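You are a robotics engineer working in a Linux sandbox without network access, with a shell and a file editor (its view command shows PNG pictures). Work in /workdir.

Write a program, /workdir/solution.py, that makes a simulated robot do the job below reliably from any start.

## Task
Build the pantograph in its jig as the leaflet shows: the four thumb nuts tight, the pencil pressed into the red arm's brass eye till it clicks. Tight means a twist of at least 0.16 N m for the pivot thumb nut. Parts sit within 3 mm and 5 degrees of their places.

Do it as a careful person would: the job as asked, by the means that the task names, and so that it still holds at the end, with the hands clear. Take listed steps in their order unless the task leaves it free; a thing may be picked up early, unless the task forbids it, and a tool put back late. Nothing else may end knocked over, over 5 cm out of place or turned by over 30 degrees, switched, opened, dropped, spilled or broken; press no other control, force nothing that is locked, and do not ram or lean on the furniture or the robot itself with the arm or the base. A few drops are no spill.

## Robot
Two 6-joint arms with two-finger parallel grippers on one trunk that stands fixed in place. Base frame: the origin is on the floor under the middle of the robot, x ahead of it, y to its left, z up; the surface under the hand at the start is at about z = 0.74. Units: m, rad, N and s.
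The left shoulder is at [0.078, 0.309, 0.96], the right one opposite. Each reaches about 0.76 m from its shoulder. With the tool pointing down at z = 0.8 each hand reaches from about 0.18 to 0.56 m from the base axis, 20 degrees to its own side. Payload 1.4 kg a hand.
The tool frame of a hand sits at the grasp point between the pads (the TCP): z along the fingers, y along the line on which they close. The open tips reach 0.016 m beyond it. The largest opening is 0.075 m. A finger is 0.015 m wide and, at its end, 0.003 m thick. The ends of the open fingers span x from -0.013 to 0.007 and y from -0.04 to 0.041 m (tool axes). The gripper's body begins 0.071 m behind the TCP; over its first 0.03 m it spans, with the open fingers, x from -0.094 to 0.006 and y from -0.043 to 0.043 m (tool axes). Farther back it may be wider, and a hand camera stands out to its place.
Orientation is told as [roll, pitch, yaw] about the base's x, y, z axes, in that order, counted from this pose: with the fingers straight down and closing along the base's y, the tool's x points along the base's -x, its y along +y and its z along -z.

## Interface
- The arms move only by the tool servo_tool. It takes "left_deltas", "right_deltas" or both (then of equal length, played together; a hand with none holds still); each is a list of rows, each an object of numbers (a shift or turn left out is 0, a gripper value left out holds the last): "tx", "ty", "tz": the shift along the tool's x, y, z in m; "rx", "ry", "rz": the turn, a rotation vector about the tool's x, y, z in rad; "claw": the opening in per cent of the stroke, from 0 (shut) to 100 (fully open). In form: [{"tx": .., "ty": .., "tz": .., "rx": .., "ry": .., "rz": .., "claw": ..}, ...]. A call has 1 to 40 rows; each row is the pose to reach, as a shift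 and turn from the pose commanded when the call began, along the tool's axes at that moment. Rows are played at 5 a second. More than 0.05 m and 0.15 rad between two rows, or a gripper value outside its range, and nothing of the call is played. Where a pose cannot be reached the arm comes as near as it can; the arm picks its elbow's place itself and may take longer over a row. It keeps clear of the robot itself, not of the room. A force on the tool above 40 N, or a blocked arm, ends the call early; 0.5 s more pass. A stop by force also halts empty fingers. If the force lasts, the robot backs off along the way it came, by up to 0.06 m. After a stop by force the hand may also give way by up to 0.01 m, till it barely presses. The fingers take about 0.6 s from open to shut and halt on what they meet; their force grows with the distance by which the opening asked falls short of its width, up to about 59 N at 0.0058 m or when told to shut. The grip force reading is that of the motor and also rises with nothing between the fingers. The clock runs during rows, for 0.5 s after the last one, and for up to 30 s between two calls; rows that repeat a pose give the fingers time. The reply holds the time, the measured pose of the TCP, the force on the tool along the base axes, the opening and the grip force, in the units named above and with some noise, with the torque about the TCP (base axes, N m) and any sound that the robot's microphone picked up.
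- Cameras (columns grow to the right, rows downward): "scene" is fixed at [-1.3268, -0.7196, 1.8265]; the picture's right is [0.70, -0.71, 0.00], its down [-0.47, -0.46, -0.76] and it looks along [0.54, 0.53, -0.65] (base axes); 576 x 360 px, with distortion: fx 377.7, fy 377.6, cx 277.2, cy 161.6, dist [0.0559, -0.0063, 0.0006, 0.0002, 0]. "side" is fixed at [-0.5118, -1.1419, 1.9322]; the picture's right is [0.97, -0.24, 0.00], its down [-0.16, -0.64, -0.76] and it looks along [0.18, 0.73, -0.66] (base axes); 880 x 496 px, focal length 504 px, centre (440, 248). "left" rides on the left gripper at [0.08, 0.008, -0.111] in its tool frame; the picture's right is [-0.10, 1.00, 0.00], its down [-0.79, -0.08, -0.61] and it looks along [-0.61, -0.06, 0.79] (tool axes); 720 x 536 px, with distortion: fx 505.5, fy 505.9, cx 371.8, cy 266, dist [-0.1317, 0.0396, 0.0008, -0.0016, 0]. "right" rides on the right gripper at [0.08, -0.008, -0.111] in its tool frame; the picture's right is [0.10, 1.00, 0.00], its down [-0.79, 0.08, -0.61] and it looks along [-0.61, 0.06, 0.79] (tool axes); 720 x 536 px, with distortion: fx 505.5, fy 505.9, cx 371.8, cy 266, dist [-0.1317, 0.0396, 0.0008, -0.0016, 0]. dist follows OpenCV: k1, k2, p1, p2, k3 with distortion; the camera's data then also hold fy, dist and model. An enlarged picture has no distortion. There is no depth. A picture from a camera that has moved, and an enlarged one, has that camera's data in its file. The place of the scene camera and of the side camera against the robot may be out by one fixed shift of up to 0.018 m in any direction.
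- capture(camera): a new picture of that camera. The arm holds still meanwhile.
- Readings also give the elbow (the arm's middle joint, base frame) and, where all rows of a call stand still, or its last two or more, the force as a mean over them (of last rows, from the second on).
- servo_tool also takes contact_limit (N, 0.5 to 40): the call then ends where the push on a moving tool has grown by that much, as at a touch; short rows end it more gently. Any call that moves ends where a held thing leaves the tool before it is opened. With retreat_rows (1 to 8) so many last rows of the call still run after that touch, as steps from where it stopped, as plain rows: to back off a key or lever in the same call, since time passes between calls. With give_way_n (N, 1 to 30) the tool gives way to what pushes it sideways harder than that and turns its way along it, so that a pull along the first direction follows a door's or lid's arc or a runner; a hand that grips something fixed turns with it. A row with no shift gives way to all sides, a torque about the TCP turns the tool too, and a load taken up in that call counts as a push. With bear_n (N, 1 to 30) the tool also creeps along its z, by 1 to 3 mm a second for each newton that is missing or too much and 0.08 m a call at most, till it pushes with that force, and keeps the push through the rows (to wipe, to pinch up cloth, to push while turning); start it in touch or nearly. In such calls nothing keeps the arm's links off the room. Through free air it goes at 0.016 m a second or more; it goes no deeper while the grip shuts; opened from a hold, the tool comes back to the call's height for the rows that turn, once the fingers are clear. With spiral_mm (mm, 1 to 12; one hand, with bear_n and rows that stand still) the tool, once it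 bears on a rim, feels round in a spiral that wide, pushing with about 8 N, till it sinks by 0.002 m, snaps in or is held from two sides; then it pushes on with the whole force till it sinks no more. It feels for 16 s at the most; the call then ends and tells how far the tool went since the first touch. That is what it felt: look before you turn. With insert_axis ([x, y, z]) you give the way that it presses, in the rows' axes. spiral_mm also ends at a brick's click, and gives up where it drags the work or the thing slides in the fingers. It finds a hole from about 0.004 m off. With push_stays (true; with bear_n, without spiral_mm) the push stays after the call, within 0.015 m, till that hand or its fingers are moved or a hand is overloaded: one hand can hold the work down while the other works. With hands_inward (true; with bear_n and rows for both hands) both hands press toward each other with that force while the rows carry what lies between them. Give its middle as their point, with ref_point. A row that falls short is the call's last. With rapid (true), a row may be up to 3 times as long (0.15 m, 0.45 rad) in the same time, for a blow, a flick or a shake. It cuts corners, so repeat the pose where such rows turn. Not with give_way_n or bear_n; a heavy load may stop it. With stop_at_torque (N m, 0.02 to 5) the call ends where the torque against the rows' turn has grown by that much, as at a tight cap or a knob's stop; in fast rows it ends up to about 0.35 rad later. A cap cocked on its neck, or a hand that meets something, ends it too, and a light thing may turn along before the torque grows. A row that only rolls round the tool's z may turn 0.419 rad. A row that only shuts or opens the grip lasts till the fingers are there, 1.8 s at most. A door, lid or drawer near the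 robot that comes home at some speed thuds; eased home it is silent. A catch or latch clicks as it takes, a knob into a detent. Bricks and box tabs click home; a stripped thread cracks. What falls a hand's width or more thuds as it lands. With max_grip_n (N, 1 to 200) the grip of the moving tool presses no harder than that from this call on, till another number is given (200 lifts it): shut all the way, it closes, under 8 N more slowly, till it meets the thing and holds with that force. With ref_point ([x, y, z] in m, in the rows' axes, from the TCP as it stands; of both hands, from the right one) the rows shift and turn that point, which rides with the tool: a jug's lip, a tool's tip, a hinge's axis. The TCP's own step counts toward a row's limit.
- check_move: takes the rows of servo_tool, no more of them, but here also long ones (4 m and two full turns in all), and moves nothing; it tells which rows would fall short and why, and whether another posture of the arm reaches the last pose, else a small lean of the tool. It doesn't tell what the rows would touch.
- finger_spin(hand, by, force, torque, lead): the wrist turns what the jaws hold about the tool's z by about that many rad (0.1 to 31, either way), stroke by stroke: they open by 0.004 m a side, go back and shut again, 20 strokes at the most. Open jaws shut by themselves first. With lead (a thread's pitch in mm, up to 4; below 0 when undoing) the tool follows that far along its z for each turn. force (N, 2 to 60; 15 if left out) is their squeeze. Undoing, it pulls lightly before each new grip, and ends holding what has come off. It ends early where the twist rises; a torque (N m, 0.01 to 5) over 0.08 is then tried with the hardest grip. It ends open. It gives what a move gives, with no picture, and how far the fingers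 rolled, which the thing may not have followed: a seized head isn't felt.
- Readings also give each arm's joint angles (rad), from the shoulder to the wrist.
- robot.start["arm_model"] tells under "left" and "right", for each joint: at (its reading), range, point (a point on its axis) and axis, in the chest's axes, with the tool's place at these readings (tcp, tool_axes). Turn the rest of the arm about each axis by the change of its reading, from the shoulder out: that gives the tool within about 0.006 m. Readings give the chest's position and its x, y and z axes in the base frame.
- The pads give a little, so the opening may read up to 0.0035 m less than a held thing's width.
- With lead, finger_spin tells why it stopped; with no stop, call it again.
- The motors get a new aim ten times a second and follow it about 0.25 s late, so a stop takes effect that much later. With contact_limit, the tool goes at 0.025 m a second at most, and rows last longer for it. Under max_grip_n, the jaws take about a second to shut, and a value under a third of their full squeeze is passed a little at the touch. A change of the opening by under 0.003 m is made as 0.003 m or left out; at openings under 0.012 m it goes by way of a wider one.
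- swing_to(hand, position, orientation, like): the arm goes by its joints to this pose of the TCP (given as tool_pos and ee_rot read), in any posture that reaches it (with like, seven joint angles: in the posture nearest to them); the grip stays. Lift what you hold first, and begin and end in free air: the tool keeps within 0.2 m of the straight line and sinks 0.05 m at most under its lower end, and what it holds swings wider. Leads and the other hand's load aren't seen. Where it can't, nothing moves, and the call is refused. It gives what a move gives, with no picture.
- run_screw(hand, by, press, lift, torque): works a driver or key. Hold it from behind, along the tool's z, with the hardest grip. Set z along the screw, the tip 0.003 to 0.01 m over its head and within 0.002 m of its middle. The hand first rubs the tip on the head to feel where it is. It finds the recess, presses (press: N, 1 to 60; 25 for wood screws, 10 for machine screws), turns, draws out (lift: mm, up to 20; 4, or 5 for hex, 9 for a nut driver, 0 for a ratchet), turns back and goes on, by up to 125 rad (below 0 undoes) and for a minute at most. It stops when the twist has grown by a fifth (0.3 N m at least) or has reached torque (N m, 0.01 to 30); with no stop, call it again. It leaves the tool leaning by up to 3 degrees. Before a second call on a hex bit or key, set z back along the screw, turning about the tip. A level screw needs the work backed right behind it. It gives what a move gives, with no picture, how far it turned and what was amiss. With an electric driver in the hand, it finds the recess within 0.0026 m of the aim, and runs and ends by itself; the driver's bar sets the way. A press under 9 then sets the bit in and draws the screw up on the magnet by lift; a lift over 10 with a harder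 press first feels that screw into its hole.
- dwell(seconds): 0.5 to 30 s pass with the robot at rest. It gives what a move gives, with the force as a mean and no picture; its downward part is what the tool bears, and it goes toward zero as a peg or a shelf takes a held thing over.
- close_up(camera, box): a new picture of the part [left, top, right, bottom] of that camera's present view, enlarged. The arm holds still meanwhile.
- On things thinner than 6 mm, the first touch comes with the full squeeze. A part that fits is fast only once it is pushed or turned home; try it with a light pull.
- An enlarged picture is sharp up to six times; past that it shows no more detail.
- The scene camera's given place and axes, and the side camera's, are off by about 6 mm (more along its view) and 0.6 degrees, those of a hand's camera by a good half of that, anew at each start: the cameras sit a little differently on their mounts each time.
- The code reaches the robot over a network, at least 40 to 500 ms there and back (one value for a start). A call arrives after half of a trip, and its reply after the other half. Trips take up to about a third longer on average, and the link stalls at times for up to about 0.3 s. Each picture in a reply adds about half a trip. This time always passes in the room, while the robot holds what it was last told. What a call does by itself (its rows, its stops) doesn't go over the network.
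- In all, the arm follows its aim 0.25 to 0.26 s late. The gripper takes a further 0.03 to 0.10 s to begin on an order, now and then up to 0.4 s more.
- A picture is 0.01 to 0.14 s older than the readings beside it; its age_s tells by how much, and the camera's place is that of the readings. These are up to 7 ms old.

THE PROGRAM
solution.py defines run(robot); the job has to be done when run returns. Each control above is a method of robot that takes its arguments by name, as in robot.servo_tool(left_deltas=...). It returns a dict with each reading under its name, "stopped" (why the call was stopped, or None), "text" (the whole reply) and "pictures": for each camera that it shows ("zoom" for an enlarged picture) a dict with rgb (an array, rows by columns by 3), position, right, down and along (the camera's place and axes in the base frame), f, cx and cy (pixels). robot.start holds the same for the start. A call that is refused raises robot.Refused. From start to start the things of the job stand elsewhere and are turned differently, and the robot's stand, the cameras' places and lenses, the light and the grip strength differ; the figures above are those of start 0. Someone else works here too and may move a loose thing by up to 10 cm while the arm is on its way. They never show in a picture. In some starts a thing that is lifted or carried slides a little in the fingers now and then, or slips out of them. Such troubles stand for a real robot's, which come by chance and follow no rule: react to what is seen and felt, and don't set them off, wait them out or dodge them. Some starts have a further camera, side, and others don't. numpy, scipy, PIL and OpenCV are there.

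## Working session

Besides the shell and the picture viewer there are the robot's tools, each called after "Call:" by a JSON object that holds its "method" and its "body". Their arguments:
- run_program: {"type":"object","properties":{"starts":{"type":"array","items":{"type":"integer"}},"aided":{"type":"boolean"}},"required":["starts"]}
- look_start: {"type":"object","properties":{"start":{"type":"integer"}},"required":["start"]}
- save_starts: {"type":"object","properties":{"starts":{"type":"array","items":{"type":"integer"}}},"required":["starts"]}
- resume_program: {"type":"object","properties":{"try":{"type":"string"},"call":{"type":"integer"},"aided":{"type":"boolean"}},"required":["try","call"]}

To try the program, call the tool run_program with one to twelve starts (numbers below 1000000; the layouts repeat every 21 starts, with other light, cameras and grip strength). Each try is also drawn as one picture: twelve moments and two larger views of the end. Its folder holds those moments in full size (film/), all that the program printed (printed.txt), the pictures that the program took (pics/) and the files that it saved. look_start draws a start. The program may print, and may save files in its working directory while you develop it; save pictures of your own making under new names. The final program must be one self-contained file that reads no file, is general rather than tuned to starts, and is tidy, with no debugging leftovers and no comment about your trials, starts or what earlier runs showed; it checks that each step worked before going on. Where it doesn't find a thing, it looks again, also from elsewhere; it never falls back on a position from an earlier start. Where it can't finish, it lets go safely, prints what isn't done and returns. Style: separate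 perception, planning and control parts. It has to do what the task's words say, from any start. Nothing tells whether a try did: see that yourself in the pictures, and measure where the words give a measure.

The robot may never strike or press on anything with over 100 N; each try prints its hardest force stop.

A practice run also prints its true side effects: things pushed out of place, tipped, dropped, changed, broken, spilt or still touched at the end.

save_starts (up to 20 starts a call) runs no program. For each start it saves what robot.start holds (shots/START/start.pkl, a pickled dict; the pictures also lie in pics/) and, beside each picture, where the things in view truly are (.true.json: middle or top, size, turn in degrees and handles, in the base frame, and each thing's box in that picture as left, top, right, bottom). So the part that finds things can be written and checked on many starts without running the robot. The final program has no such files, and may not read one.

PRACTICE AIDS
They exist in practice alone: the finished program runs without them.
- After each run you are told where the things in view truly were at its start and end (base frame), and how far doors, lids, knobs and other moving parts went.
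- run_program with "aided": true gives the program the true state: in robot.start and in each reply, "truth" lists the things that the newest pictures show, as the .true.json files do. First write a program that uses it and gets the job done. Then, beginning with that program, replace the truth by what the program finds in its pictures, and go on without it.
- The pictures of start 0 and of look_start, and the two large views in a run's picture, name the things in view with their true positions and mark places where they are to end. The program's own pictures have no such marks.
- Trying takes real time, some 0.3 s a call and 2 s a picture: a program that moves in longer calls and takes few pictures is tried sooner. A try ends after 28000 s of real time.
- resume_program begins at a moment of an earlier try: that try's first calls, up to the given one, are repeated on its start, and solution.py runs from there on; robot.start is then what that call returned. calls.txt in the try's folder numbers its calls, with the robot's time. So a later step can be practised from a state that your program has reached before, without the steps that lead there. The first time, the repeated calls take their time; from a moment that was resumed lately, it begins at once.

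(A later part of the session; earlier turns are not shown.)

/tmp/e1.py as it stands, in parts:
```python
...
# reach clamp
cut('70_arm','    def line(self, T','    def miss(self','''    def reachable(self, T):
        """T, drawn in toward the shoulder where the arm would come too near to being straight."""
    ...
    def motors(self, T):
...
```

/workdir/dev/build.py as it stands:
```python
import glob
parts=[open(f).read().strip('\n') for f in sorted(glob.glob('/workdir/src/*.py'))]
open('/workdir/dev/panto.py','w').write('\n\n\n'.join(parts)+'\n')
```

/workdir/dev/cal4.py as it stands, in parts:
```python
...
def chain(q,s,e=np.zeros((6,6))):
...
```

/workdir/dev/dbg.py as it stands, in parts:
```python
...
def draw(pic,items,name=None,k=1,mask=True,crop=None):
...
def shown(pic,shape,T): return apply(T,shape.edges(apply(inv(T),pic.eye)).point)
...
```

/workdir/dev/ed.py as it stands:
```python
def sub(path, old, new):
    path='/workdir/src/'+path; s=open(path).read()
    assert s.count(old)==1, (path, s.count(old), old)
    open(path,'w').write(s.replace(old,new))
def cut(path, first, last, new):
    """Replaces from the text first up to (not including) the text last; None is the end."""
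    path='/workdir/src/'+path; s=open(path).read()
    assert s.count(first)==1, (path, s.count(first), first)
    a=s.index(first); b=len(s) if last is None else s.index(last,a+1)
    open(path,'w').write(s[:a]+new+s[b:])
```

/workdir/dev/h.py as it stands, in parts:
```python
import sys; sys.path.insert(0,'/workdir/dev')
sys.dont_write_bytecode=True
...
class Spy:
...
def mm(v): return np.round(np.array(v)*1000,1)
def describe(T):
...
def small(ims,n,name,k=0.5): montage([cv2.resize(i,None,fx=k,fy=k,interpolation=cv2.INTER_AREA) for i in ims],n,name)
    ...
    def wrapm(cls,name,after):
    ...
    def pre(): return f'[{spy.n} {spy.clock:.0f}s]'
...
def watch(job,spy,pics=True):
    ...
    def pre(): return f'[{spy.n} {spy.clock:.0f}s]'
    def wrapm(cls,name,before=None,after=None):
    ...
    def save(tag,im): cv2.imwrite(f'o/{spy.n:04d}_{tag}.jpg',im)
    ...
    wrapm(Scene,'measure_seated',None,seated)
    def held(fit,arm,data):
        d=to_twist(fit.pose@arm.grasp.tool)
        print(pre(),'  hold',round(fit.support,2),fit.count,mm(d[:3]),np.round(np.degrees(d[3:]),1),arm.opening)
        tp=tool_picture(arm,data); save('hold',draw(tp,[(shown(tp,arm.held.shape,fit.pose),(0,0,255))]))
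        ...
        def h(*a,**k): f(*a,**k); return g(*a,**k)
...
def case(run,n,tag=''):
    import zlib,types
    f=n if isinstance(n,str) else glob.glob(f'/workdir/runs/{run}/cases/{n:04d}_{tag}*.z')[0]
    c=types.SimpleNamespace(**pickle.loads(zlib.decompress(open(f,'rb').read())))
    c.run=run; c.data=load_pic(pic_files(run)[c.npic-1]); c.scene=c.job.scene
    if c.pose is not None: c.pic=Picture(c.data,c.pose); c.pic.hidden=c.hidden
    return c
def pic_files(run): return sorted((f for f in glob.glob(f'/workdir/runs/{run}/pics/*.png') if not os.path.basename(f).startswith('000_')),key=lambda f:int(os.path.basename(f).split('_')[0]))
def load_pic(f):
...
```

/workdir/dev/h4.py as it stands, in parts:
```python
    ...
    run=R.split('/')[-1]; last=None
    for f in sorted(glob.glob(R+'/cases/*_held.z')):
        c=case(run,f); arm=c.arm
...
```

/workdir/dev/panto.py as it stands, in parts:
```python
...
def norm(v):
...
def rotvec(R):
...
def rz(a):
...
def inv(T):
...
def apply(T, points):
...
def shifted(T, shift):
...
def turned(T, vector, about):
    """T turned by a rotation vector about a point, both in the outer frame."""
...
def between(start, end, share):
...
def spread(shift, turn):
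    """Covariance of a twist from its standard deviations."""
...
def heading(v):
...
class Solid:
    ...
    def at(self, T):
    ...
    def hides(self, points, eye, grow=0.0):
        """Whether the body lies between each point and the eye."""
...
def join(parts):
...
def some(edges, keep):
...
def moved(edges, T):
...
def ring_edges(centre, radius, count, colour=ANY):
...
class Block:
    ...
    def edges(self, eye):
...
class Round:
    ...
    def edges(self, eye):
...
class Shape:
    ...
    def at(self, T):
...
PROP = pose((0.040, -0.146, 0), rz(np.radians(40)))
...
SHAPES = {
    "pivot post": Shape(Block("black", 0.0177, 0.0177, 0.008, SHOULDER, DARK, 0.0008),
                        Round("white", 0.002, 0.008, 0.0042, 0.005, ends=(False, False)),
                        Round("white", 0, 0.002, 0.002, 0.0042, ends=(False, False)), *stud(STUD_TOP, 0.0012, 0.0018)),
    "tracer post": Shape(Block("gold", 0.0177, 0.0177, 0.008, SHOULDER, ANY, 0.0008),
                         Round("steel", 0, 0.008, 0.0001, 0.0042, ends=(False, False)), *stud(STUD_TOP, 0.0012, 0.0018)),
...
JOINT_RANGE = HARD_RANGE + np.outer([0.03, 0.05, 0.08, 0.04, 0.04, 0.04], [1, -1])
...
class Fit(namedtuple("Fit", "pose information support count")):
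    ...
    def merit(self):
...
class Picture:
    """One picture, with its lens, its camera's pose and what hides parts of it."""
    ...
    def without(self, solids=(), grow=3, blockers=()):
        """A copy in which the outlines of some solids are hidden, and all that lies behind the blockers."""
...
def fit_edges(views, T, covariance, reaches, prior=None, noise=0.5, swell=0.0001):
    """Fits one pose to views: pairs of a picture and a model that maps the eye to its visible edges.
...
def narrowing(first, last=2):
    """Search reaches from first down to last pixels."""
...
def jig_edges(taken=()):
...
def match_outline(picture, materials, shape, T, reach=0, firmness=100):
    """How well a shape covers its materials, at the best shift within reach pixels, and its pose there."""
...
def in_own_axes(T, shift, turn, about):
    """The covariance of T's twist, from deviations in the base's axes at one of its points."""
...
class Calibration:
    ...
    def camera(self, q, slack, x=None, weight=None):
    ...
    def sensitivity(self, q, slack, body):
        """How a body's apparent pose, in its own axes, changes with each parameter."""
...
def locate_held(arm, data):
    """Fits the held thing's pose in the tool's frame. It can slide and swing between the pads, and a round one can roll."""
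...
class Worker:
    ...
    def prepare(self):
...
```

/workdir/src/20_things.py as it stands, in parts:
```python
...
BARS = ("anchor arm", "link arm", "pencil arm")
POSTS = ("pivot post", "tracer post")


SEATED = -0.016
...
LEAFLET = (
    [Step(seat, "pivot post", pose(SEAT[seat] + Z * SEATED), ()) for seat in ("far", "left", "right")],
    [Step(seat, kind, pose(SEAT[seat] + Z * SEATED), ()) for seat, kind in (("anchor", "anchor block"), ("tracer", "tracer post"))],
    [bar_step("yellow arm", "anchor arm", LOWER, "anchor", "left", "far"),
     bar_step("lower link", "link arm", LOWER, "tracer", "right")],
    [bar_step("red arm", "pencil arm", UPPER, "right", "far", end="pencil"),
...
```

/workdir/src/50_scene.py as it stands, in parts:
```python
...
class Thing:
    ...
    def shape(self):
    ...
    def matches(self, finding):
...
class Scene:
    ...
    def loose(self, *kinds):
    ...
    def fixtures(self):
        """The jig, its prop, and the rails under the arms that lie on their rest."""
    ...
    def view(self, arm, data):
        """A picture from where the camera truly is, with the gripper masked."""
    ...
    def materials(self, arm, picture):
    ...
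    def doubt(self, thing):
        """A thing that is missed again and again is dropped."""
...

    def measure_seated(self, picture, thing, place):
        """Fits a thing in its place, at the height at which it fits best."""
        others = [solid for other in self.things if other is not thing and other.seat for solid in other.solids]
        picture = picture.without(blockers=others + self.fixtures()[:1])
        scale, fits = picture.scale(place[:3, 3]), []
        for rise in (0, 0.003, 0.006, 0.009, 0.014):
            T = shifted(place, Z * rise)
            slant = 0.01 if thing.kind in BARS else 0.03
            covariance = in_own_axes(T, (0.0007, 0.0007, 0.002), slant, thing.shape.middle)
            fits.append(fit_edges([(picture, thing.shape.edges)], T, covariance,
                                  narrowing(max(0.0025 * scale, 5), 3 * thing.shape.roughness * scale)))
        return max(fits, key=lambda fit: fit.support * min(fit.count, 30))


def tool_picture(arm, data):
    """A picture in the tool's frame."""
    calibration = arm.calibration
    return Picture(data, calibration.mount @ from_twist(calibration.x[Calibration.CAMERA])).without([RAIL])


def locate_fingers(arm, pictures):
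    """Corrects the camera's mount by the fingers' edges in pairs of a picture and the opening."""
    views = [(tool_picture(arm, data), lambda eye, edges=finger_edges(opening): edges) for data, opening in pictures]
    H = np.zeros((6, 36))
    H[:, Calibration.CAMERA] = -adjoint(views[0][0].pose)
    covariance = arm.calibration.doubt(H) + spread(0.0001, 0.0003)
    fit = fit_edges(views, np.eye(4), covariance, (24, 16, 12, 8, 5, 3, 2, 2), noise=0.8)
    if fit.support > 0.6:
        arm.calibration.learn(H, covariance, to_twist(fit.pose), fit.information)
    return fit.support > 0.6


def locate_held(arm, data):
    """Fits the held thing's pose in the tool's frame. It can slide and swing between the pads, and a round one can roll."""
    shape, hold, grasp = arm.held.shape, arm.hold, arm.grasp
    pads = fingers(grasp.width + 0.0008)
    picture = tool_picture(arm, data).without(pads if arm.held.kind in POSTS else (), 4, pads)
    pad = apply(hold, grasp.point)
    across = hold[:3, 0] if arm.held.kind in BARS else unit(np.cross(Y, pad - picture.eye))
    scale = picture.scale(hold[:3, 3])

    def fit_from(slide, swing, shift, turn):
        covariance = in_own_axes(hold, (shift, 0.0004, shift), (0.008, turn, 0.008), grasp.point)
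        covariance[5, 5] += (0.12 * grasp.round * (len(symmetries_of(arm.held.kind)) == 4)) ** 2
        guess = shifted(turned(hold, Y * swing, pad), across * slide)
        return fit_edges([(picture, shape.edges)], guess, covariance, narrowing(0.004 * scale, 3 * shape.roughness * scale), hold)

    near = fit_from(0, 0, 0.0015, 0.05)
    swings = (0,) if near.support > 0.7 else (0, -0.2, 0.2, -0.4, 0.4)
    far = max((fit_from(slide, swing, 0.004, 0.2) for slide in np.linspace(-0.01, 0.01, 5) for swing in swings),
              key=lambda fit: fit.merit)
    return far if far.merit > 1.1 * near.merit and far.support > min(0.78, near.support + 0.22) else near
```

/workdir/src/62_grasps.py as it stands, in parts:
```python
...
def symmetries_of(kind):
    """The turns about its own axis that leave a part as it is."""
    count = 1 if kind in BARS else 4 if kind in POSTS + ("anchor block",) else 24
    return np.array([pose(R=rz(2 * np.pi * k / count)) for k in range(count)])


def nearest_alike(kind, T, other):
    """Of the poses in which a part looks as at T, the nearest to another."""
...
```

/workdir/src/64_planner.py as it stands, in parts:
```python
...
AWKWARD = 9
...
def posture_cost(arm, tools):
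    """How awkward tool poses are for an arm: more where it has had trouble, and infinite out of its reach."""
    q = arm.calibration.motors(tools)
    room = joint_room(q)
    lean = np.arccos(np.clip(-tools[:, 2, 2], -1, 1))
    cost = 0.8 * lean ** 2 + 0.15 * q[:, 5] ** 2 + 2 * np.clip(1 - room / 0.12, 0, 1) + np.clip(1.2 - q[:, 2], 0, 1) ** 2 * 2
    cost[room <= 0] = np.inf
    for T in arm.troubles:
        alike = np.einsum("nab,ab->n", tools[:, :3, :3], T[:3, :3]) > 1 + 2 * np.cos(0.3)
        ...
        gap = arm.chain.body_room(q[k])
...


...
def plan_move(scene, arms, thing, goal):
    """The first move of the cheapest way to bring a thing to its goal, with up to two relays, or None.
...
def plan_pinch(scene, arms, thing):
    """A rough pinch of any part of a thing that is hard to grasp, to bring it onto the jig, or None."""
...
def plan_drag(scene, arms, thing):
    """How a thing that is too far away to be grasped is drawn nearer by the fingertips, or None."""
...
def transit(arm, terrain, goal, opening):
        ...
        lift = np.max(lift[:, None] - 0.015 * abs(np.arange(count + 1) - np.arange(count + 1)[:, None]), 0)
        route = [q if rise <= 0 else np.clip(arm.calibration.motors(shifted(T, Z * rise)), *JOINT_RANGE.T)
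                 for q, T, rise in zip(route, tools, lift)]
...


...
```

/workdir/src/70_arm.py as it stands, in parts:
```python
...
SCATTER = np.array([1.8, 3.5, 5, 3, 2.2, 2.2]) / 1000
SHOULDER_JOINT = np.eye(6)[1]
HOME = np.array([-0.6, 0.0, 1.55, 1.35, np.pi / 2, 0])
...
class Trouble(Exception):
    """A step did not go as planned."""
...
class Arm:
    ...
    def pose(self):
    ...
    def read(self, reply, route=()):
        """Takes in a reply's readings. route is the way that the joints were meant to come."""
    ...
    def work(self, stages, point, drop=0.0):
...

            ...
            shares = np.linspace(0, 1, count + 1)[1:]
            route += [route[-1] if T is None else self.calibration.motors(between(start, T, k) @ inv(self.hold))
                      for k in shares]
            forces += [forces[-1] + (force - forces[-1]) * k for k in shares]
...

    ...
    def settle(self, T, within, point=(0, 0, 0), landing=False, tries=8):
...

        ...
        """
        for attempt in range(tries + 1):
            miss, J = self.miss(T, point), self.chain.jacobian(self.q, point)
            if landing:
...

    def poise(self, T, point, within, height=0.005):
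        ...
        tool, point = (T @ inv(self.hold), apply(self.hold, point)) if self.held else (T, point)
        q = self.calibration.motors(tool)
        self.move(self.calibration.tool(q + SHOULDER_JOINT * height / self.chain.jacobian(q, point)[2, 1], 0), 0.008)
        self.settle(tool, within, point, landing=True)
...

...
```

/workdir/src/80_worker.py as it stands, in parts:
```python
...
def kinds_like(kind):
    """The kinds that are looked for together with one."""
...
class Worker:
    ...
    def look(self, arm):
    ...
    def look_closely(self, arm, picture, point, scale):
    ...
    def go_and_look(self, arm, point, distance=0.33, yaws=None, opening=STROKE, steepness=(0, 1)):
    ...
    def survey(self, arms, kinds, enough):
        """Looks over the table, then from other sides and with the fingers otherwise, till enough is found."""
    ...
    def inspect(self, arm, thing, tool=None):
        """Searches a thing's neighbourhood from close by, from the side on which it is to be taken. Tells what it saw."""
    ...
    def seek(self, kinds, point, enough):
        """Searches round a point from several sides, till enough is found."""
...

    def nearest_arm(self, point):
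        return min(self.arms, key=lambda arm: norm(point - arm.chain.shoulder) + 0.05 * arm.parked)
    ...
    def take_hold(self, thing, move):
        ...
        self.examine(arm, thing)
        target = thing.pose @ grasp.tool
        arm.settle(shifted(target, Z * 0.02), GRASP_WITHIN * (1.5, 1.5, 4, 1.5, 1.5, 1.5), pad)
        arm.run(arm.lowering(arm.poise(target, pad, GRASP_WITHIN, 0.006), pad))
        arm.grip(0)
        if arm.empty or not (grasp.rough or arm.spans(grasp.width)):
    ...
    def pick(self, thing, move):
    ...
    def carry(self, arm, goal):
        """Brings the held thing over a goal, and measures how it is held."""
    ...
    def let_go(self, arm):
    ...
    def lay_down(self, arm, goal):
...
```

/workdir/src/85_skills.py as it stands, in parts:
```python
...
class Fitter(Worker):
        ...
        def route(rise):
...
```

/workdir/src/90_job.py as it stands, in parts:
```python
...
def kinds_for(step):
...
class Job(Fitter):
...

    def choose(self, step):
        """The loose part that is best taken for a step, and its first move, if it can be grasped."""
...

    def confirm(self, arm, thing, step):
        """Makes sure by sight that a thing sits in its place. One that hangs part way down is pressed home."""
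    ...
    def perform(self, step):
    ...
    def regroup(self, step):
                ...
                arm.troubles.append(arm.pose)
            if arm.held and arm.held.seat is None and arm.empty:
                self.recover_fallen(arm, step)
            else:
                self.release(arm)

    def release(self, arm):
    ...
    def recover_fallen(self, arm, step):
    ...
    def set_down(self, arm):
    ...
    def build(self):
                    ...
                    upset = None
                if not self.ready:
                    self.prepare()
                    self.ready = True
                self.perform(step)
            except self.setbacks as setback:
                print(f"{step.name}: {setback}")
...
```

```bash
cd /workdir; sed -i "s/cut('70_arm'/cut('70_arm.py'/" /tmp/e1.py; cat >> /tmp/e1.py <<'EOF'
sub('70_arm.py','SHOULDER_JOINT = ','STRAIGHTEST = 0.49\nSHOULDER_JOINT = ')
sub('70_arm.py','''            route += [route[-1] if T is None else self.calibration.motors(between(start, T, k) @ inv(self.hold))
                      for k in shares]''','''            route += [route[-1] if T is None else self.motors(between(start, T, k) @ inv(self.hold)) for k in shares]''')
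sub('70_arm.py','''        for attempt in range(tries + 1):
            miss, J''','''        T = self.reachable(T)
        for attempt in range(tries + 1):
            miss, J''')
sub('70_arm.py','''        q = self.calibration.motors(tool)
        self.move(''','''        q = self.motors(tool)
        self.move(''')
for f in ('80_worker.py','85_skills.py','90_job.py'):
    p='/workdir/src/'+f; s=open(p).read(); open(p,'w').write(s.replace('arm.calibration.motors(','arm.motors('))
sub('64_planner.py','np.clip(arm.calibration.motors(shifted(T, Z * rise)), *JOINT_RANGE.T)','np.clip(arm.motors(shifted(T, Z * rise)), *JOINT_RANGE.T)')
sub('80_worker.py','''        target = thing.pose @ grasp.tool
        arm.settle''','''        target = thing.pose @ grasp.tool
        if norm(arm.reachable(target) - target) > 0.0035:
            raise Trouble(f"the {thing.kind} is out of reach")
        arm.settle''')

# far hold fits
cut('50_scene.py','    near = fit_from(0, 0',None,'''    def merit(fit):
        return fit.merit * np.exp(-(norm(rotvec(fit.pose[:3, :3] @ hold[:3, :3].T)) / 0.6) ** 2)

    near = fit_from(0, 0, 0.0015, 0.05)
    swings = (0,) if near.support > 0.7 else (0, -0.2, 0.2, -0.4, 0.4)
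    far = max((fit_from(slide, swing, 0.004, 0.2) for slide in np.linspace(-0.01, 0.01, 5) for swing in swings), key=merit)
    return far if merit(far) > 1.1 * near.merit and far.support > min(0.78, near.support + 0.22) and far.count > 18 else near
''')

# pegs that stand askew
sub('20_things.py','POSTS = ("pivot post", "tracer post")\n','POSTS = ("pivot post", "tracer post")\nPEGS = POSTS + ("anchor block",)\n')
sub('62_grasps.py','POSTS + ("anchor block",)','PEGS')
sub('50_scene.py','covariance[5, 5] += (0.12 * grasp.round * (len(symmetries_of(arm.held.kind)) == 4)) ** 2','covariance[5, 5] += (0.12 * grasp.round * (arm.held.kind in PEGS)) ** 2')
cut('50_scene.py','    def measure_seated','        scale, fits = ','''    def behind_work(self, picture, thing):
        """A picture in which the jig and the other parts in it block the view."""
        others = [solid for other in self.things if other is not thing and (other.seat or other.kind in BARS)
                  for solid in other.solids]
        return picture.without(blockers=others + self.fixtures()[:1])

    def measure_seated(self, picture, thing, place):
        """Fits a thing in its place, at the height at which it fits best."""
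        picture = self.behind_work(picture, thing)
''')
sub('50_scene.py','''        return max(fits, key=lambda fit: fit.support * min(fit.count, 30))
''','''        return max(fits, key=lambda fit: fit.support * min(fit.count, 30))

    def occupant(self, arm, pictures, peg):
        """Fits a peg that sits in its socket, leans in it or is perched on its rim, to views from several sides."""
        place, scale, fits = peg.pose, pictures[0].scale(peg.middle), []
        mouth = place[:3, 3] * (1, 1, 0) + Z * self.jig[2, 3]
        views = [(self.behind_work(picture, peg), peg.shape.edges) for picture in pictures]
        ways = ((0, 0, 0, 0), (0.003, 0, 0.12, 0), (0.006, 0, 0.3, 0), (0.008, 0.004, 0, 0), (0.008, 0.003, 0, 0.4), (0.008, 0.003, 0, -0.4))
        for (rise, shift, tilt, yaw), out in itertools.product(ways, ring_edges(0, 1, 8).point @ rz(np.pi / 8) @ place[:3, :3].T):
            T = turned(shifted(place, Z * rise + out * shift), np.cross(Z, out) * tilt, mouth) @ pose(R=rz(yaw))
            covariance = in_own_axes(T, 0.002, (0.08, 0.08, 0.25), apply(inv(T), mouth))
            fits.append(fit_edges(views, T, covariance, narrowing(0.003 * scale, 0.0008 * scale)))
        fit = max(fits, key=lambda fit: fit.merit)
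        cover = max(match_outline(picture, self.materials(arm, picture), peg.shape, fit.pose, 2).cover for picture in pictures)
        if fit.support < 0.6 or cover < 0.5:
            return None
        peg.pose = fit.pose
        self.things = [thing for thing in self.things if thing.seat or not thing.matches(peg)] + [peg]
        return peg
''')

cut('90_job.py','    def choose(self, step)','    def confirm(self','''    def first_move(self, thing, step):
        """The first move that brings a part to its place, or a rough pinch where it is hard to grasp, or None."""
        move = plan_move(self.scene, self.arms, thing, self.scene.jig @ step.place)
        if thing.kind not in BARS and (move is None or move.strain > AWKWARD):
            pinch = plan_pinch(self.scene, self.arms, thing)
            if pinch and (move is None or pinch.strain < move.strain):
                return pinch
        return move

    def choose(self, step):
        """The loose part that is best taken for a step."""
        def enough():
            return self.scene.loose(*kinds_for(step))

        def cost(thing):
            move = plan_move(self.scene, self.arms, thing, self.scene.jig @ step.place)
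            return (move.cost if move else 2 * AWKWARD) - 12 * min(thing.score, 0.7)

        if not enough() and self.last_place is not None:
            self.seek(kinds_like(step.kind), self.last_place, enough)
        if not enough():
            self.survey(self.arms, kinds_like(step.kind), enough)
        if not enough():
            raise Trouble(f"no {step.kind} is found")
        return min(enough(), key=cost) if len(enough()) > 1 else enough()[0]

    def find(self, step):
        """Chooses a part, and makes sure by a close look that it lies where it is thought to. Tells it and its first move."""
        checked = []
        for _ in range(8):
            thing = self.choose(step)
            move, self.last_place = self.first_move(thing, step), thing.middle
            if thing in checked:
                return thing, move
            if move:
                checked += [thing] + self.inspect(move.arm, thing, thing.pose @ move.grasp.tool)
            else:
                checked += [thing] + self.inspect(self.nearest_arm(thing.middle), thing)
        raise Trouble(f"no {step.kind} is found")

    def occupant(self, step):
        """The peg that an earlier attempt has left in or on a step's socket, or None."""
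        if step.kind not in PEGS or not self.failures[step.name]:
            return None
        peg = Thing(step.kind, self.scene.jig @ step.place)
        arm = self.nearest_arm(peg.middle)
        pictures = list(self.views_of(arm, peg, peg.pose, (0, 0.6, -0.6)))
        return self.scene.occupant(arm, pictures, peg) if pictures else None

    def fetch(self, step):
        """Brings a part over its place, by way of the jig where it has to be taken anew."""
        occupant = self.occupant(step)
        for _ in range(6):
            thing, move = (occupant, self.first_move(occupant, step)) if occupant else self.find(step)
            occupant = None
            drag = plan_drag(self.scene, self.arms, thing) if move is None or move.strain > AWKWARD + 3 else None
            if drag:
                self.drag(thing, drag)
                continue
            if move is None:
                self.scene.doubt(thing)
                break
            self.pick(thing, move)
            if move.goal is None:
                self.set_down(move.arm)
                continue
            self.carry(move.arm, move.goal)
            if move.final:
                return move
            self.lay_down(move.arm, move.goal)
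            self.let_go(move.arm)
        raise Trouble(f"the {step.kind} cannot be brought to its place")

    def height_in_place(self, arm, thing, step):
        """How far a thing stands above its place, or None if it is not seen there from any of three sides.

        A peg that leans toward the camera looks much like an upright one, so a poor sight of it needs a second one.
        """
        place = nearest_alike(thing.kind, self.scene.jig @ step.place, thing.pose)
        heights = []
        for picture in self.views_of(arm, thing, place, (None, 0.55, -0.55)):
            fit = self.scene.measure_seated(picture, thing, place)
            off = apply(fit.pose - place, thing.shape.middle)
            if fit.support > 0.6 and fit.count > 20 and norm(off[:2]) < 0.003 and off[2] > -0.003:
                if thing.kind not in PEGS or fit.support > 0.8 or any(abs(off[2] - height) < 0.003 for height in heights):
                    thing.pose = shifted(place, Z * off[2])
                    return off[2]
                heights.append(off[2])
        return None

''')
sub('80_worker.py','''    def nearest_arm(self''','''    def views_of(self, arm, thing, place, turns):
        """Close pictures of a place from the given sides; a side of None is where the hand stands."""
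        middle = apply(place, thing.shape.middle)
        for turn in turns:
            if turn is None:
                picture = self.look(arm)
            else:
                yaws = heading(middle - arm.chain.shoulder) + turn + np.linspace(-0.2, 0.2, 3)
                picture = self.go_and_look(arm, middle, 0.3 if thing.kind in BARS else 0.2, yaws, steepness=(0.5, 0.75))
            if picture is not None:
                yield picture if thing.kind in BARS else self.look_closely(arm, picture, middle, 4300)

    def nearest_arm(self''')
sub('90_job.py','''            if arm.held and arm.held.seat is None and arm.empty:
                self.recover_fallen(arm, step)
            else:
                self.release(arm)
''','''            if arm.held and arm.held.seat is None and arm.held.kind in BARS:
                self.reopen_posts(step)
            if arm.held and arm.held.seat is None and arm.empty:
                self.recover_fallen(arm, step)
            else:
                self.release(arm)

    def reopen_posts(self, step):
        """An arm that did not go on may have disturbed its posts, so those that are still bare are checked again."""
        covered = {stud for group in LEAFLET for other in group if other.name in self.done for stud in other.studs}
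        self.done -= set(step.studs) - covered
''')
EOF
python /tmp/e1.py && python dev/build.py && grep -n "choose" src/*.py dev/h.py | head
```

```text
src/90_job.py:29:    def choose(self, step):
src/90_job.py:50:            thing = self.choose(step)
dev/h.py:45:def choose(w,kind,goal):
dev/h.py:66:        m,t=choose(w,step.kind,goal); w.inspect(m.arm,t,t.pose@m.grasp.tool)
dev/h.py:67:        m,t=choose(w,step.kind,goal); say(step,t,m); arm=m.arm
```

```bash
cd /workdir; cat > /tmp/e2.py <<'EOF'
import sys; sys.path.insert(0,'/workdir/dev')
from ed import *
sub('90_job.py','''                if not self.ready:
                    self.prepare()
                    self.ready = True
                self.perform(step)
''','''                elif not self.ready:
                    self.prepare()
                    self.ready = True
                else:
                    self.perform(step)
''')
sub('../dev/h.py','''    def held(fit,arm,data):''','''    def occupied(s,peg,arm,pics,probe):
        print(pre(),'  occupant',peg and describe(inv(s.jig)@peg.pose))
        if peg: save('occ',draw(pics[-1],[(shown(pics[-1],peg.shape,peg.pose),(0,0,255))]))
    wrapm(Scene,'occupant',None,occupied)
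    def held(fit,arm,data):''')
EOF
python /tmp/e2.py; python dev/build.py; grep -n "STEP\|: \|RESULT" runs/047_start33/printed.txt | cut -c1-150 | sed 's/  */ /g' | tail -32
```

```text
28:[143 264s] STEP anchor
29:[147 276s] inspect: not seen anchor block [330. -38.3 754.9] False
31:[155 301s] inspect: not seen anchor block [ 337.9 -114.7 754.8] True
39:[177 329s] STEP tracer
40:[181 340s] inspect: not seen tracer post [ 468. -397.6 748.7] True
45:[197 373s] inspect: not seen tracer post [423.5 -94.5 768.6] True
49:tracer: the tracer post does not go into its socket
54:[218 404s] STEP tracer
55:[220 408s] inspect: not seen tracer post [494. -7.7 776.8] True
58:tracer: the tracer post is not where it was
61:[225 417s] STEP tracer
66:[247 457s] inspect: not seen tracer post [406.2 54.9 766.4] True
76:[282 502s] STEP yellow arm
93:[346 584s] STEP lower link
106:[387 636s] STEP red arm
119:[429 703s] STEP upper link
151:upper link: the link arm does not go over its studs
156:[572 876s] STEP upper link
165:[601 910s] STEP far nut
178:[744 1203s] STEP left nut
191:[834 1424s] STEP right nut
206:[928 1638s] STEP tracer nut
217:[1011 1840s] STEP pencil
220:pencil: the fingers closed to 0.0143 m on the pencil in stand
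223:[1022 1858s] STEP pencil
234:[1047 1894s] note heard: snap
235:[1047 1894s] work [ -0.4 -180.1 -19.6] tilt 0.1 [0.6, 0.2, 18.2] heard: snap
238:[1050 1898s] STEP far joint
242:[1058 1908s] STEP left joint
246:[1065 1917s] STEP right joint
250:[1072 1927s] STEP tracer joint
253: 
```

```bash
cd /workdir; sed -n 119,164p runs/047_start33/printed.txt | cut -c1-130; echo ....; dev/pl 047_start37 '/STEP far nut/,$' 140 | grep -v "twists\|  hold\|  work" | head -90
```

```text
[429 703s] STEP upper link
[433 712s]  pick link arm 0.78 left final 3.7 0.018  [426 324 768] L27 y-8 -> [417  14 792] L28 y43 
[436 717s]   measure link arm 0.81 112 [-1.8  0.1  0.7] [456.9 320.  756.4] yaw 172 tilt 0.4
[444 728s]   hold 0.83 112 [-1.7 -0.2  2.1] [ 0.  -0.4  0. ] 0.0171
[446 729s]   hold 0.83 112 [-2.1 -0.2  2.7] [-0.1 -0.4  0.1] 0.0171
[451 734s]   work [52.8 44.8 36.6] tilt 0.1 [-1.3, 0.4, 1.6] 
[455 739s]   hold 0.87 112 [-2.2 -0.3  2.7] [-0.2 -0.5  0.1] 0.0171
[460 744s]   work [53.4 45.1 36. ] tilt 0.3 [0.1, 0.7, 0.7] 
[464 749s]   hold 0.88 112 [-2.2 -0.3  2.7] [-0.2 -0.5  0.1] 0.0171
[469 754s]   work [53.9 46.4 36. ] tilt 0.7 [-2.2, 2.7, 2.0] 
[473 758s]   hold 0.84 112 [-2.2 -0.3  2.7] [-0.3 -0.3  0.1] 0.0171
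[476 762s]   work [52.  44.3 36. ] tilt 0.3 [-0.9, 1.4, 2.1] 
[480 767s]   hold 0.85 112 [-2.2 -0.3  2.8] [-0.3 -0.4  0.1] 0.0171
[487 774s]   work [52.2 46.6 35.8] tilt 0.8 [-1.1, 0.1, 3.5] 
[491 779s]   hold 0.87 112 [-2.2 -0.3  2.9] [-0.4 -0.3  0.2] 0.0171
[498 785s]   work [53.2 44.9 36.4] tilt 0.5 [-1.3, 0.6, 2.4] 
[502 790s]   hold 0.85 112 [-2.3 -0.3  2.7] [-0.4 -0.4  0.2] 0.0171
[507 795s]   work [52.9 45.4 35.7] tilt 0.2 [-1.4, 1.1, 1.8] 
[511 800s]   hold 0.85 112 [-2.1 -0.3  2.5] [-0.3 -0.5  0.1] 0.0171
[516 805s]   work [54.9 47.5 35.5] tilt 0.6 [-1.0, 0.2, 1.9] 
[520 810s]   hold 0.84 112 [-2.1 -0.3  2.7] [-0.3 -1.5  0.1] 0.0171
[523 814s]   work [50.8 43.8 35.7] tilt 0.5 [-1.5, 1.8, 1.0] 
[527 818s]   hold 0.87 112 [-1.9 -0.3  2.5] [-0.3 -1.8  0.1] 0.0171
[532 824s]   work [53.2 46.4 36.6] tilt 0.3 [-2.1, 1.0, 2.0] 
[536 829s]   hold 0.84 112 [-2.  -0.3  2.6] [-0.3 -1.9  0.1] 0.0171
[540 833s]   work [52.9 44.5 36.8] tilt 0.5 [-0.9, 1.3, 2.7] 
[544 838s]   hold 0.84 112 [-2.  -0.3  2.7] [-0.3 -2.   0.1] 0.0171
[549 843s]   work [54.  45.  36.4] tilt 0.3 [-1.0, 1.5, 1.9] 
[553 848s]   hold 0.86 112 [-2.  -0.3  2.7] [-0.2 -2.2  0.1] 0.0171
[556 851s]   work [51.9 45.2 36.3] tilt 0.1 [-0.5, 0.5, 1.8] 
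[560 856s]   hold 0.88 112 [-1.9 -0.3  2.7] [-0.1 -2.4  0. ] 0.0171
[564 861s]   work [53.1 45.8 36.5] tilt 0.6 [-1.2, 1.0, 2.4] 
upper link: the link arm does not go over its studs
[566 864s] REGROUP [('left', 'link arm', 0.0171)]
[569 870s]   hold 0.79 112 [-2.  -0.3  2.7] [-0.1 -2.2  0. ] 0.0171
[570 873s]   work [ 81.8 328.6  -2.2] tilt 0.2 [-0.6, 0.7, 3.3] 
[ck 572 call 572 t=876]
[572 876s] STEP upper link
[574 879s]  pick link arm 0.79 left final 3.3 0.018  [427 325 769] L11 y-8 -> [420  17 793] L10 y43 
[577 883s]   measure link arm 0.77 79 [ 0.   0.6 -2.1] [455.1 322.  753.6] yaw 172 tilt 0.5
[584 893s]   hold 0.87 77 [ 0.  -0.5  5.2] [-0.  -0.5 -0.1] 0.0171
[586 894s]   hold 0.79 77 [-0.1 -0.5  5.6] [-0.1 -0.4 -0. ] 0.0171
[596 904s]   work [53.4 44.6 35.2] tilt 0.3 [-1.2, 1.4, -0.4] 
[598 907s]   work [53.2 45.3 13.4] tilt 0.4 [-4.9, 3.4, 1.0] 
[601 910s]   seated link arm 0.81 101 [-0.4  0.1 -0.9]
[ck 601 call 601 t=910]
....
[437 862s] STEP far nut
[439 868s]  pick thumb nut 0.66 left final 2.9 0.026  [ 362 -231  759] L34 y-60 -> [604  73 805] L35 y-15 
[443 875s]   measure thumb nut 0.87 83 [-0.4  1.2 -0.6] [ 363.8 -233.5  739.4] yaw 6 tilt 0.6
[463 904s]   seated thumb nut 0.66 82 [-0.1 -0.2  5.9]
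[463 904s]  strokes ('left', array([ 41.,  29., -74.]))
[559 1160s]   seated thumb nut 0.68 82 [-0.1  0.8  0.2]
[559 1160s] STEP left nut
[563 1172s]  pick thumb nut 0.74 right final 3.5 0.026  [ 427 -357  758] L47 y-0 -> [498 158 804] L46 y45 
[566 1180s]   measure thumb nut 0.79 84 [-2.1  2.  -1.1] [ 429.7 -354.5  738.9] yaw 3 tilt 0.3
left nut: the thumb nut does not go over its studs
[703 1376s] REGROUP [('right', 'thumb nut', 0.0242)]
[710 1388s] STEP left nut
[714 1402s]  pick thumb nut 0.71 left final 2.1 0.026  [498  70 778] L9 y-30 -> [498 162 804] L10 y-15 
[718 1408s]   measure thumb nut 0.76 74 [-0.1  0.1  0.3] [499.9  69.2 760.3] yaw 1 tilt 1.5
[753 1456s]   seated thumb nut 0.81 74 [-0.2  0.1  5.7]
[753 1456s]  strokes ('left', array([   0.,   69., -103.]))
[824 1664s]   seated thumb nut 0.61 74 [-0.2 -0.3  0.3]
[824 1664s] STEP right nut
[828 1675s]  inspect: not seen thumb nut [ 349.8 -386.2  749.2] False
[830 1682s]  pick thumb nut 0.78 right final 2.6 0.026  [ 561 -349  759] L19 y46 -> [499 -21 805] L20 y30 
[834 1688s]   measure thumb nut 0.75 76 [-1.  -0.2 -0.4] [ 562.6 -346.1  739.6] yaw 0 tilt 1.6
[863 1728s]   seated thumb nut 0.79 75 [-0.8  0.3  6. ]
[863 1728s]  strokes ('right', array([ 28., 109., -40.]))
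[932 1934s]   seated thumb nut 0.72 78 [-0.5  0.   0.3]
[932 1934s] STEP tracer nut
[935 1954s]  inspect: not seen thumb nut [ 694.7 -179.3  749.2] True
[935 1954s]  pick thumb nut 0.34 right RELAY 11.8 0.028 rough [ 680 -187  755] L44 y28 -> False 
[939 1975s]   measure thumb nut 0.24 87 [-3.  10.6  2.4] [ 691.7 -168.8  742.4] yaw 0 tilt 0.9
tracer nut: the thumb nut is not where it was
[939 1975s] REGROUP [('right', None, 0.04)]
[940 1979s] STEP tracer nut
[940 1979s] seek [ 694.7 -179.3  749.2]
[946 1991s] survey
[966 2041s]  pick thumb nut 0.74 right final 2.3 0.026  [ 413 -358  758] L21 y-15 -> [392  68 805] L20 y45 
[970 2047s]   measure thumb nut 0.72 78 [-1.2  0.7 -0.1] [ 416.2 -358.7  739.9] yaw -0 tilt 1.5
[1011 2105s]   seated thumb nut 0.67 75 [-0.2  0.1  5.6]
[1011 2105s]  strokes ('left', array([   0.,   52., -120.]))
[1070 2301s]   seated thumb nut 0.73 74 [-0.6 -1.   1.2]
[1070 2301s] STEP pencil
[1070 2301s] seek [ 417.3 -359.4  749.2]
[1078 2322s] survey
[1098 2375s]  pick pencil in stand 0.66 right final 2.0 0.008  [ 439 -285  816] L0 y9 -> [ 393 -111  819] L0 y30 
[1102 2381s]   measure pencil in stand 0.92 193 [ 0.9  0.7 -2.1] [ 443.2 -283.7  740.3] yaw 68 tilt 0.2
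pencil: the fingers closed to 0.0140 m on the pencil in stand
[1106 2388s] REGROUP [('right', None, 0.014)]
[1107 2391s] STEP pencil
[1109 2394s]  pick pencil in stand 0.65 right final 2.0 0.008  [ 441 -284  817] L1 y-22 -> [ 393 -111  819] L0 y30 
[1113 2400s]   measure pencil in stand 0.74 189 [ 1.5  0.5 -2.5] [ 444.2 -283.5  740.2] yaw 68 tilt 0.7
[1144 2457s]   seated pencil 0.4 77 [ 0.3 -0.6  8.3]
[1147 2460s]   seated pencil 0.51 77 [-1.1  0.7  2. ]
[1150 2464s]   seated pencil 0.45 77 [-0.8  1.6 -0.5]
pencil: the pencil does not sit in its place
[1150 2464s] REGROUP [('right', None, 0.0747)]
[1151 2468s] STEP pencil
[1153 2471s]  inspect: not seen pencil [ 395.1 -107.2  790.1] True
[1153 2471s]  pick pencil 0.5 right final 2.0 0.008  [ 393 -109  816] L1 y45 -> [ 393 -111  819] L0 y45 
[1157 2477s]   measure pencil 0.78 67 [1.7 0.6 0.2] [ 396.7 -106.2  741.8] yaw 120 tilt 1.1
pencil: the fingers closed to 0.0145 m on the pencil
[1161 2484s] REGROUP [('right', None, 0.0145)]
[1162 2487s] STEP pencil
[1164 2490s]  inspect: not seen pencil [ 395.9 -105.6  790.3] True
[1164 2490s]  pick pencil 0.35 right final 2.1 0.008  [ 393 -107  815] L10 y30 -> [ 392 -111  818] L10 y30 
[1168 2495s]   measure pencil 0.87 68 [-0.4 -0.2  0.3] [ 396.3 -106.3  742.2] yaw 118 tilt 1.0
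pencil: the fingers closed to 0.0143 m on the pencil
RESULT 2512s {'tracer': 1, 'left nut': 1, 'tracer nut': 1, 'pencil': 4} undone ['pencil', 'far joint', 'left joint', 'right joint', 'tracer 
```

```bash
cd /workdir; cat > dev/h7.py <<'EOF'
"""held thing and seated things drawn in the hold pictures: h7.py RUN n n .. (crop round studs)"""
exec(open('/workdir/dev/h.py').read())
ims=[]
run=sys.argv[1]
for n in map(int,sys.argv[2:]):
    c=case(run,n,'held'); arm=c.arm; S=c.scene
    fit=locate_held(arm,c.data); arm.hold=fit.pose
    p=Picture(c.data,arm.calibration.camera(arm.q,arm.slack))
    e=[(shown(p,arm.held.shape,arm.load),(0,0,255))]+[(shown(p,t.shape,t.pose),(255,0,0)) for t in S.things if t.seat and t.kind not in BARS]+[(moved(jig_edges([t.seat for t in S.things]),S.jig),(0,255,0))]
    ims.append(draw(p,e)); f=arm.calibration.last_fix; print(n,round(f.support,2),f.count,describe(inv(S.jig)@arm.load))
small(ims,2,'m1.png',1.0)
EOF
grep -n "def shown" -A6 dev/dbg.py; grep -n "def draw" -A14 dev/dbg.py; python dev/h7.py 047_start33 455 586
```

```text
16:def shown(pic,shape,T): return apply(T,shape.edges(apply(inv(T),pic.eye)).point)
17-def montage(ims,n,name):
18-    h=max(i.shape[0] for i in ims); w=max(i.shape[1] for i in ims)
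19-    ims=[np.pad(i,((0,h-i.shape[0]),(0,w-i.shape[1]),(0,0))) for i in ims]
20-    while len(ims)%n: ims.append(ims[0]*0)
21-    cv2.imwrite(name,np.vstack([np.hstack(ims[i:i+n]) for i in range(0,len(ims),n)]))
22-def truth(s):
3:def draw(pic,items,name=None,k=1,mask=True,crop=None):
4-    im=pic.rgb[...,::-1].copy()
5-    if mask:
6-        c,_=cv2.findContours(pic.hidden,cv2.RETR_LIST,cv2.CHAIN_APPROX_NONE); cv2.drawContours(im,c,-1,(255,0,255),1)
7-    im=cv2.resize(im,None,fx=k,fy=k,interpolation=cv2.INTER_CUBIC)
8-    for pts,col in items:
9-        for u,v in (pic.project(pts)+.5)*k-.5:
10-            if abs(u)<9000 and abs(v)<9000: cv2.circle(im,(int(u*16),int(v*16)),16,col,-1,cv2.LINE_AA,4)
11-    if crop is not None:
12-        u,v=(pic.project(crop[0])*k).astype(int); w=crop[1]; im=np.pad(im,((w,w),(w,w),(0,0))); u=np.clip(u,0,im.shape[1]-2*w); v=np.clip(v,0,im.shape[0]-2*w); im=im[v:v+2*w,u:u+2*w]
13-    im=im[::-1,::-1].copy()
14-    if name: cv2.imwrite(name,im)
15-    return im
16-def shown(pic,shape,T): return apply(T,shape.edges(apply(inv(T),pic.eye)).point)
17-def montage(ims,n,name):Traceback (most recent call last):
  File "/workdir/dev/h7.py", line 10, in <module>
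    ims.append(draw(p,e)); f=arm.calibration.last_fix; print(n,round(f.support,2),f.count,describe(inv(S.jig)@arm.load))
               ~~~~^^^^^
  File "<string>", line 9, in draw
ValueError: too many values to unpack (expected 2)
```

```bash
cd /workdir; sed -i 's/(moved(jig_edges(\[t.seat for t in S.things\]),S.jig),/(moved(jig_edges([t.seat for t in S.things]),S.jig).point,/' dev/h7.py; python dev/h7.py 047_start33 455 586
```

```text
455 0.98 42 [52.4 44.6 50. ] yaw -140 tilt 0.3
586 0.95 39 [55.8 45.3 51.3] yaw -140 tilt 0.6
```

View /workdir/m1.png

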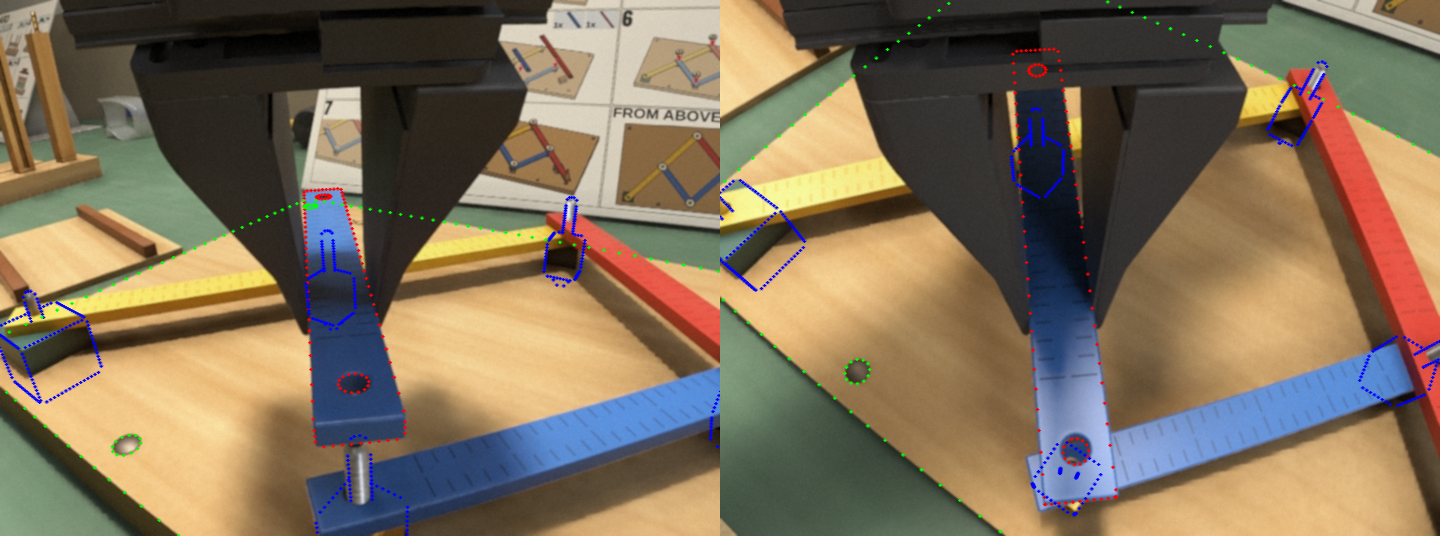

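```bash
cd /workdir; cat > dev/h8.py <<'EOF'
"""jig fix with and without the seated parts, for held bars and nuts: h8.py glob"""
exec(open('/workdir/dev/h.py').read())
import re
def work_edges(S,eye):
    parts=[]
    for t in S.things:
        if t.seat:
            T=inv(S.jig)@t.pose; e=moved(t.shape.edges(apply(inv(T),eye)),T)
            for o in S.things:
                if o.seat and o is not t:
                    for s in o.shape.at(inv(S.jig)@o.pose): e=some(e,~s.hides(e.point,eye,-0.0003))
            parts.append(some(e,e.point[:,2]>0.001))
    return join(parts)
for R in sorted(glob.glob('/workdir/runs/'+sys.argv[1]))[int(sys.argv[2])::2]:
    run=R.split('/')[-1]; lines=open(R+'/printed.txt').read(); k=0
    for f in sorted(glob.glob(R+'/cases/*_held.z')):
        c=case(run,f); arm=c.arm; S=c.scene
        if arm.held.kind not in BARS+('thumb nut',): continue
        L=inv(S.jig)@arm.load
        if L[2,3]>0.06 or L[2,3]<0.04: continue
        data=c.data if arm.held.kind in BARS else load_pic(pic_files(run)[c.npic-2])
        pic=S.view(arm,data); cal=arm.calibration
        H=cal.sensitivity(arm.q,arm.slack,S.jig); cov=cal.doubt(H)+spread(0.0015,0.005)
        je=jig_edges([t.seat for t in S.things])
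        loose=[s for t in S.things if not t.seat for s in t.solids]+SHAPES['prop'].at(S.jig@PROP)
        allh=[s for t in S.things for s in t.solids]+SHAPES['prop'].at(S.jig@PROP)
        we=work_edges(S,apply(inv(S.jig),pic.eye))
        a=fit_edges([(pic.without(allh,4),lambda eye:je)],S.jig,cov,narrowing(6))
        b=fit_edges([(pic.without(allh,4),lambda eye:je),(pic.without(loose,4),lambda eye:we)],S.jig,cov,narrowing(6))
        holes=[(x,0,0) for x in ((-0.07,0.07) if arm.held.kind=='link arm' else (-0.14,0,0.14) if arm.held.kind in BARS else (0,))]
        P=apply(L,holes)
        d=lambda fit:mm((apply(fit.pose,P)-apply(S.jig,P))@S.jig[:3,:3])[:,:2].tolist()
        print(run[4:],c.n,arm.held.kind,a.count,round(a.support,2),d(a),'|',b.count,round(b.support,2),d(b),flush=True)
EOF
python dev/h8.py '047_start33' 0 | cut -c1-170
```

```text
start33 293 anchor arm 34 0.94 [[0.1, 0.0], [0.1, 0.0], [0.0, -0.0]] | 168 0.6 [[0.5, -0.4], [0.5, -0.5], [0.4, -0.6]]
start33 295 anchor arm 34 0.94 [[-0.1, -0.1], [-0.0, -0.1], [0.0, -0.0]] | 182 0.52 [[0.4, -1.0], [0.6, -0.8], [0.8, -0.5]]
start33 305 anchor arm 42 0.95 [[-0.0, -0.2], [-0.0, -0.1], [0.0, -0.1]] | 193 0.57 [[0.4, -0.8], [0.4, -0.8], [0.4, -0.7]]
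start33 318 anchor arm 42 0.95 [[-0.0, -0.1], [0.0, -0.1], [0.0, -0.1]] | 193 0.57 [[0.7, -1.2], [1.0, -0.9], [1.3, -0.5]]
start33 359 link arm 76 0.9 [[0.0, 0.4], [-0.0, 0.3]] | 184 0.81 [[0.1, 0.4], [0.1, 0.4]]
start33 361 link arm 76 0.9 [[-0.0, -0.3], [0.1, -0.1]] | 189 0.81 [[0.1, -0.6], [0.3, -0.4]]
start33 369 link arm 75 0.91 [[-0.0, -0.2], [0.1, -0.1]] | 186 0.77 [[0.1, -0.4], [0.2, -0.3]]
start33 378 link arm 74 0.92 [[-0.0, -0.2], [0.1, -0.1]] | 189 0.81 [[0.1, -0.5], [0.2, -0.5]]
start33 419 pencil arm 34 0.97 [[0.0, -0.0], [0.0, -0.0], [0.0, -0.0]] | 177 0.65 [[-0.1, 0.8], [0.2, 0.4], [0.5, 0.1]]
start33 421 pencil arm 38 0.98 [[-0.2, 0.3], [-0.1, 0.2], [-0.0, 0.1]] | 183 0.65 [[0.5, 1.5], [1.0, 0.8], [1.5, 0.2]]
start33 444 link arm 44 0.97 [[0.0, -0.1], [0.0, -0.1]] | 267 0.79 [[0.1, 0.2], [-0.1, 0.4]]
start33 446 link arm 42 0.97 [[-0.0, -0.3], [-0.1, -0.2]] | 275 0.78 [[0.0, -0.0], [-0.3, 0.3]]
start33 455 link arm 43 0.97 [[-0.0, -0.2], [-0.0, -0.2]] | 281 0.78 [[0.1, 0.2], [-0.2, 0.4]]
start33 464 link arm 43 0.97 [[-0.0, -0.2], [-0.0, -0.2]] | 280 0.77 [[0.1, 0.2], [-0.2, 0.5]]
start33 473 link arm 42 0.97 [[-0.0, -0.1], [-0.1, -0.1]] | 275 0.78 [[0.0, 0.2], [-0.2, 0.5]]
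start33 480 link arm 43 0.97 [[0.1, 0.1], [0.1, 0.0]] | 283 0.79 [[0.2, 0.5], [0.0, 0.7]]
start33 491 link arm 42 0.97 [[-0.0, -0.2], [-0.0, -0.2]] | 275 0.77 [[0.1, 0.2], [-0.1, 0.5]]
start33 502 link arm 43 0.97 [[-0.1, -0.4], [-0.1, -0.3]] | 282 0.79 [[0.0, 0.1], [-0.2, 0.4]]
start33 511 link arm 42 0.97 [[0.0, 0.0], [0.0, -0.0]] | 271 0.78 [[0.1, 0.5], [-0.1, 0.7]]
start33 520 link arm 41 0.97 [[-0.1, -0.4], [-0.2, -0.3]] | 274 0.82 [[-0.2, -0.2], [-0.4, 0.0]]
start33 527 link arm 42 0.97 [[0.1, 0.1], [0.1, 0.1]] | 278 0.81 [[0.1, 0.5], [-0.0, 0.6]]
start33 536 link arm 43 0.97 [[-0.0, -0.2], [-0.1, -0.1]] | 277 0.8 [[0.0, 0.1], [-0.1, 0.3]]
start33 544 link arm 42 0.97 [[0.0, -0.1], [-0.0, -0.0]] | 278 0.79 [[0.1, 0.2], [-0.1, 0.4]]
start33 553 link arm 43 0.95 [[-0.1, -0.1], [-0.1, -0.1]] | 279 0.81 [[-0.1, -0.0], [-0.1, 0.1]]
start33 560 link arm 41 0.97 [[0.0, 0.1], [0.1, 0.0]] | 272 0.84 [[0.1, 0.3], [-0.0, 0.4]]
start33 584 link arm 41 0.96 [[0.1, 0.0], [0.1, -0.0]] | 159 0.92 [[0.1, 0.2], [0.0, 0.3]]
start33 586 link arm 39 0.96 [[0.1, -0.2], [0.1, -0.2]] | 175 0.9 [[0.2, -0.3], [0.2, -0.3]]
start33 620 thumb nut 47 1.0 [[-0.1, 0.1]] | 127 0.72 [[0.4, 0.4]]
start33 628 thumb nut 46 1.0 [[-0.1, 0.1]] | 129 0.68 [[0.9, 1.2]]
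start33 762 thumb nut 46 1.0 [[-0.1, 0.3]] | 195 0.8 [[0.9, 1.3]]
start33 770 thumb nut 47 1.0 [[-0.0, 0.4]] | 195 0.79 [[1.1, 1.4]]
start33 852 thumb nut 42 1.0 [[0.3, 0.1]] | 278 0.77 [[0.6, -0.3]]
start33 859 thumb nut 42 1.0 [[0.2, 0.1]] | 289 0.72 [[0.4, -0.3]]
start33 869 thumb nut 41 1.0 [[0.2, -0.1]] | 283 0.77 [[0.3, -0.4]]
start33 947 thumb nut 39 0.94 [[-0.1, -0.3]] | 362 0.78 [[0.1, 1.1]]
```

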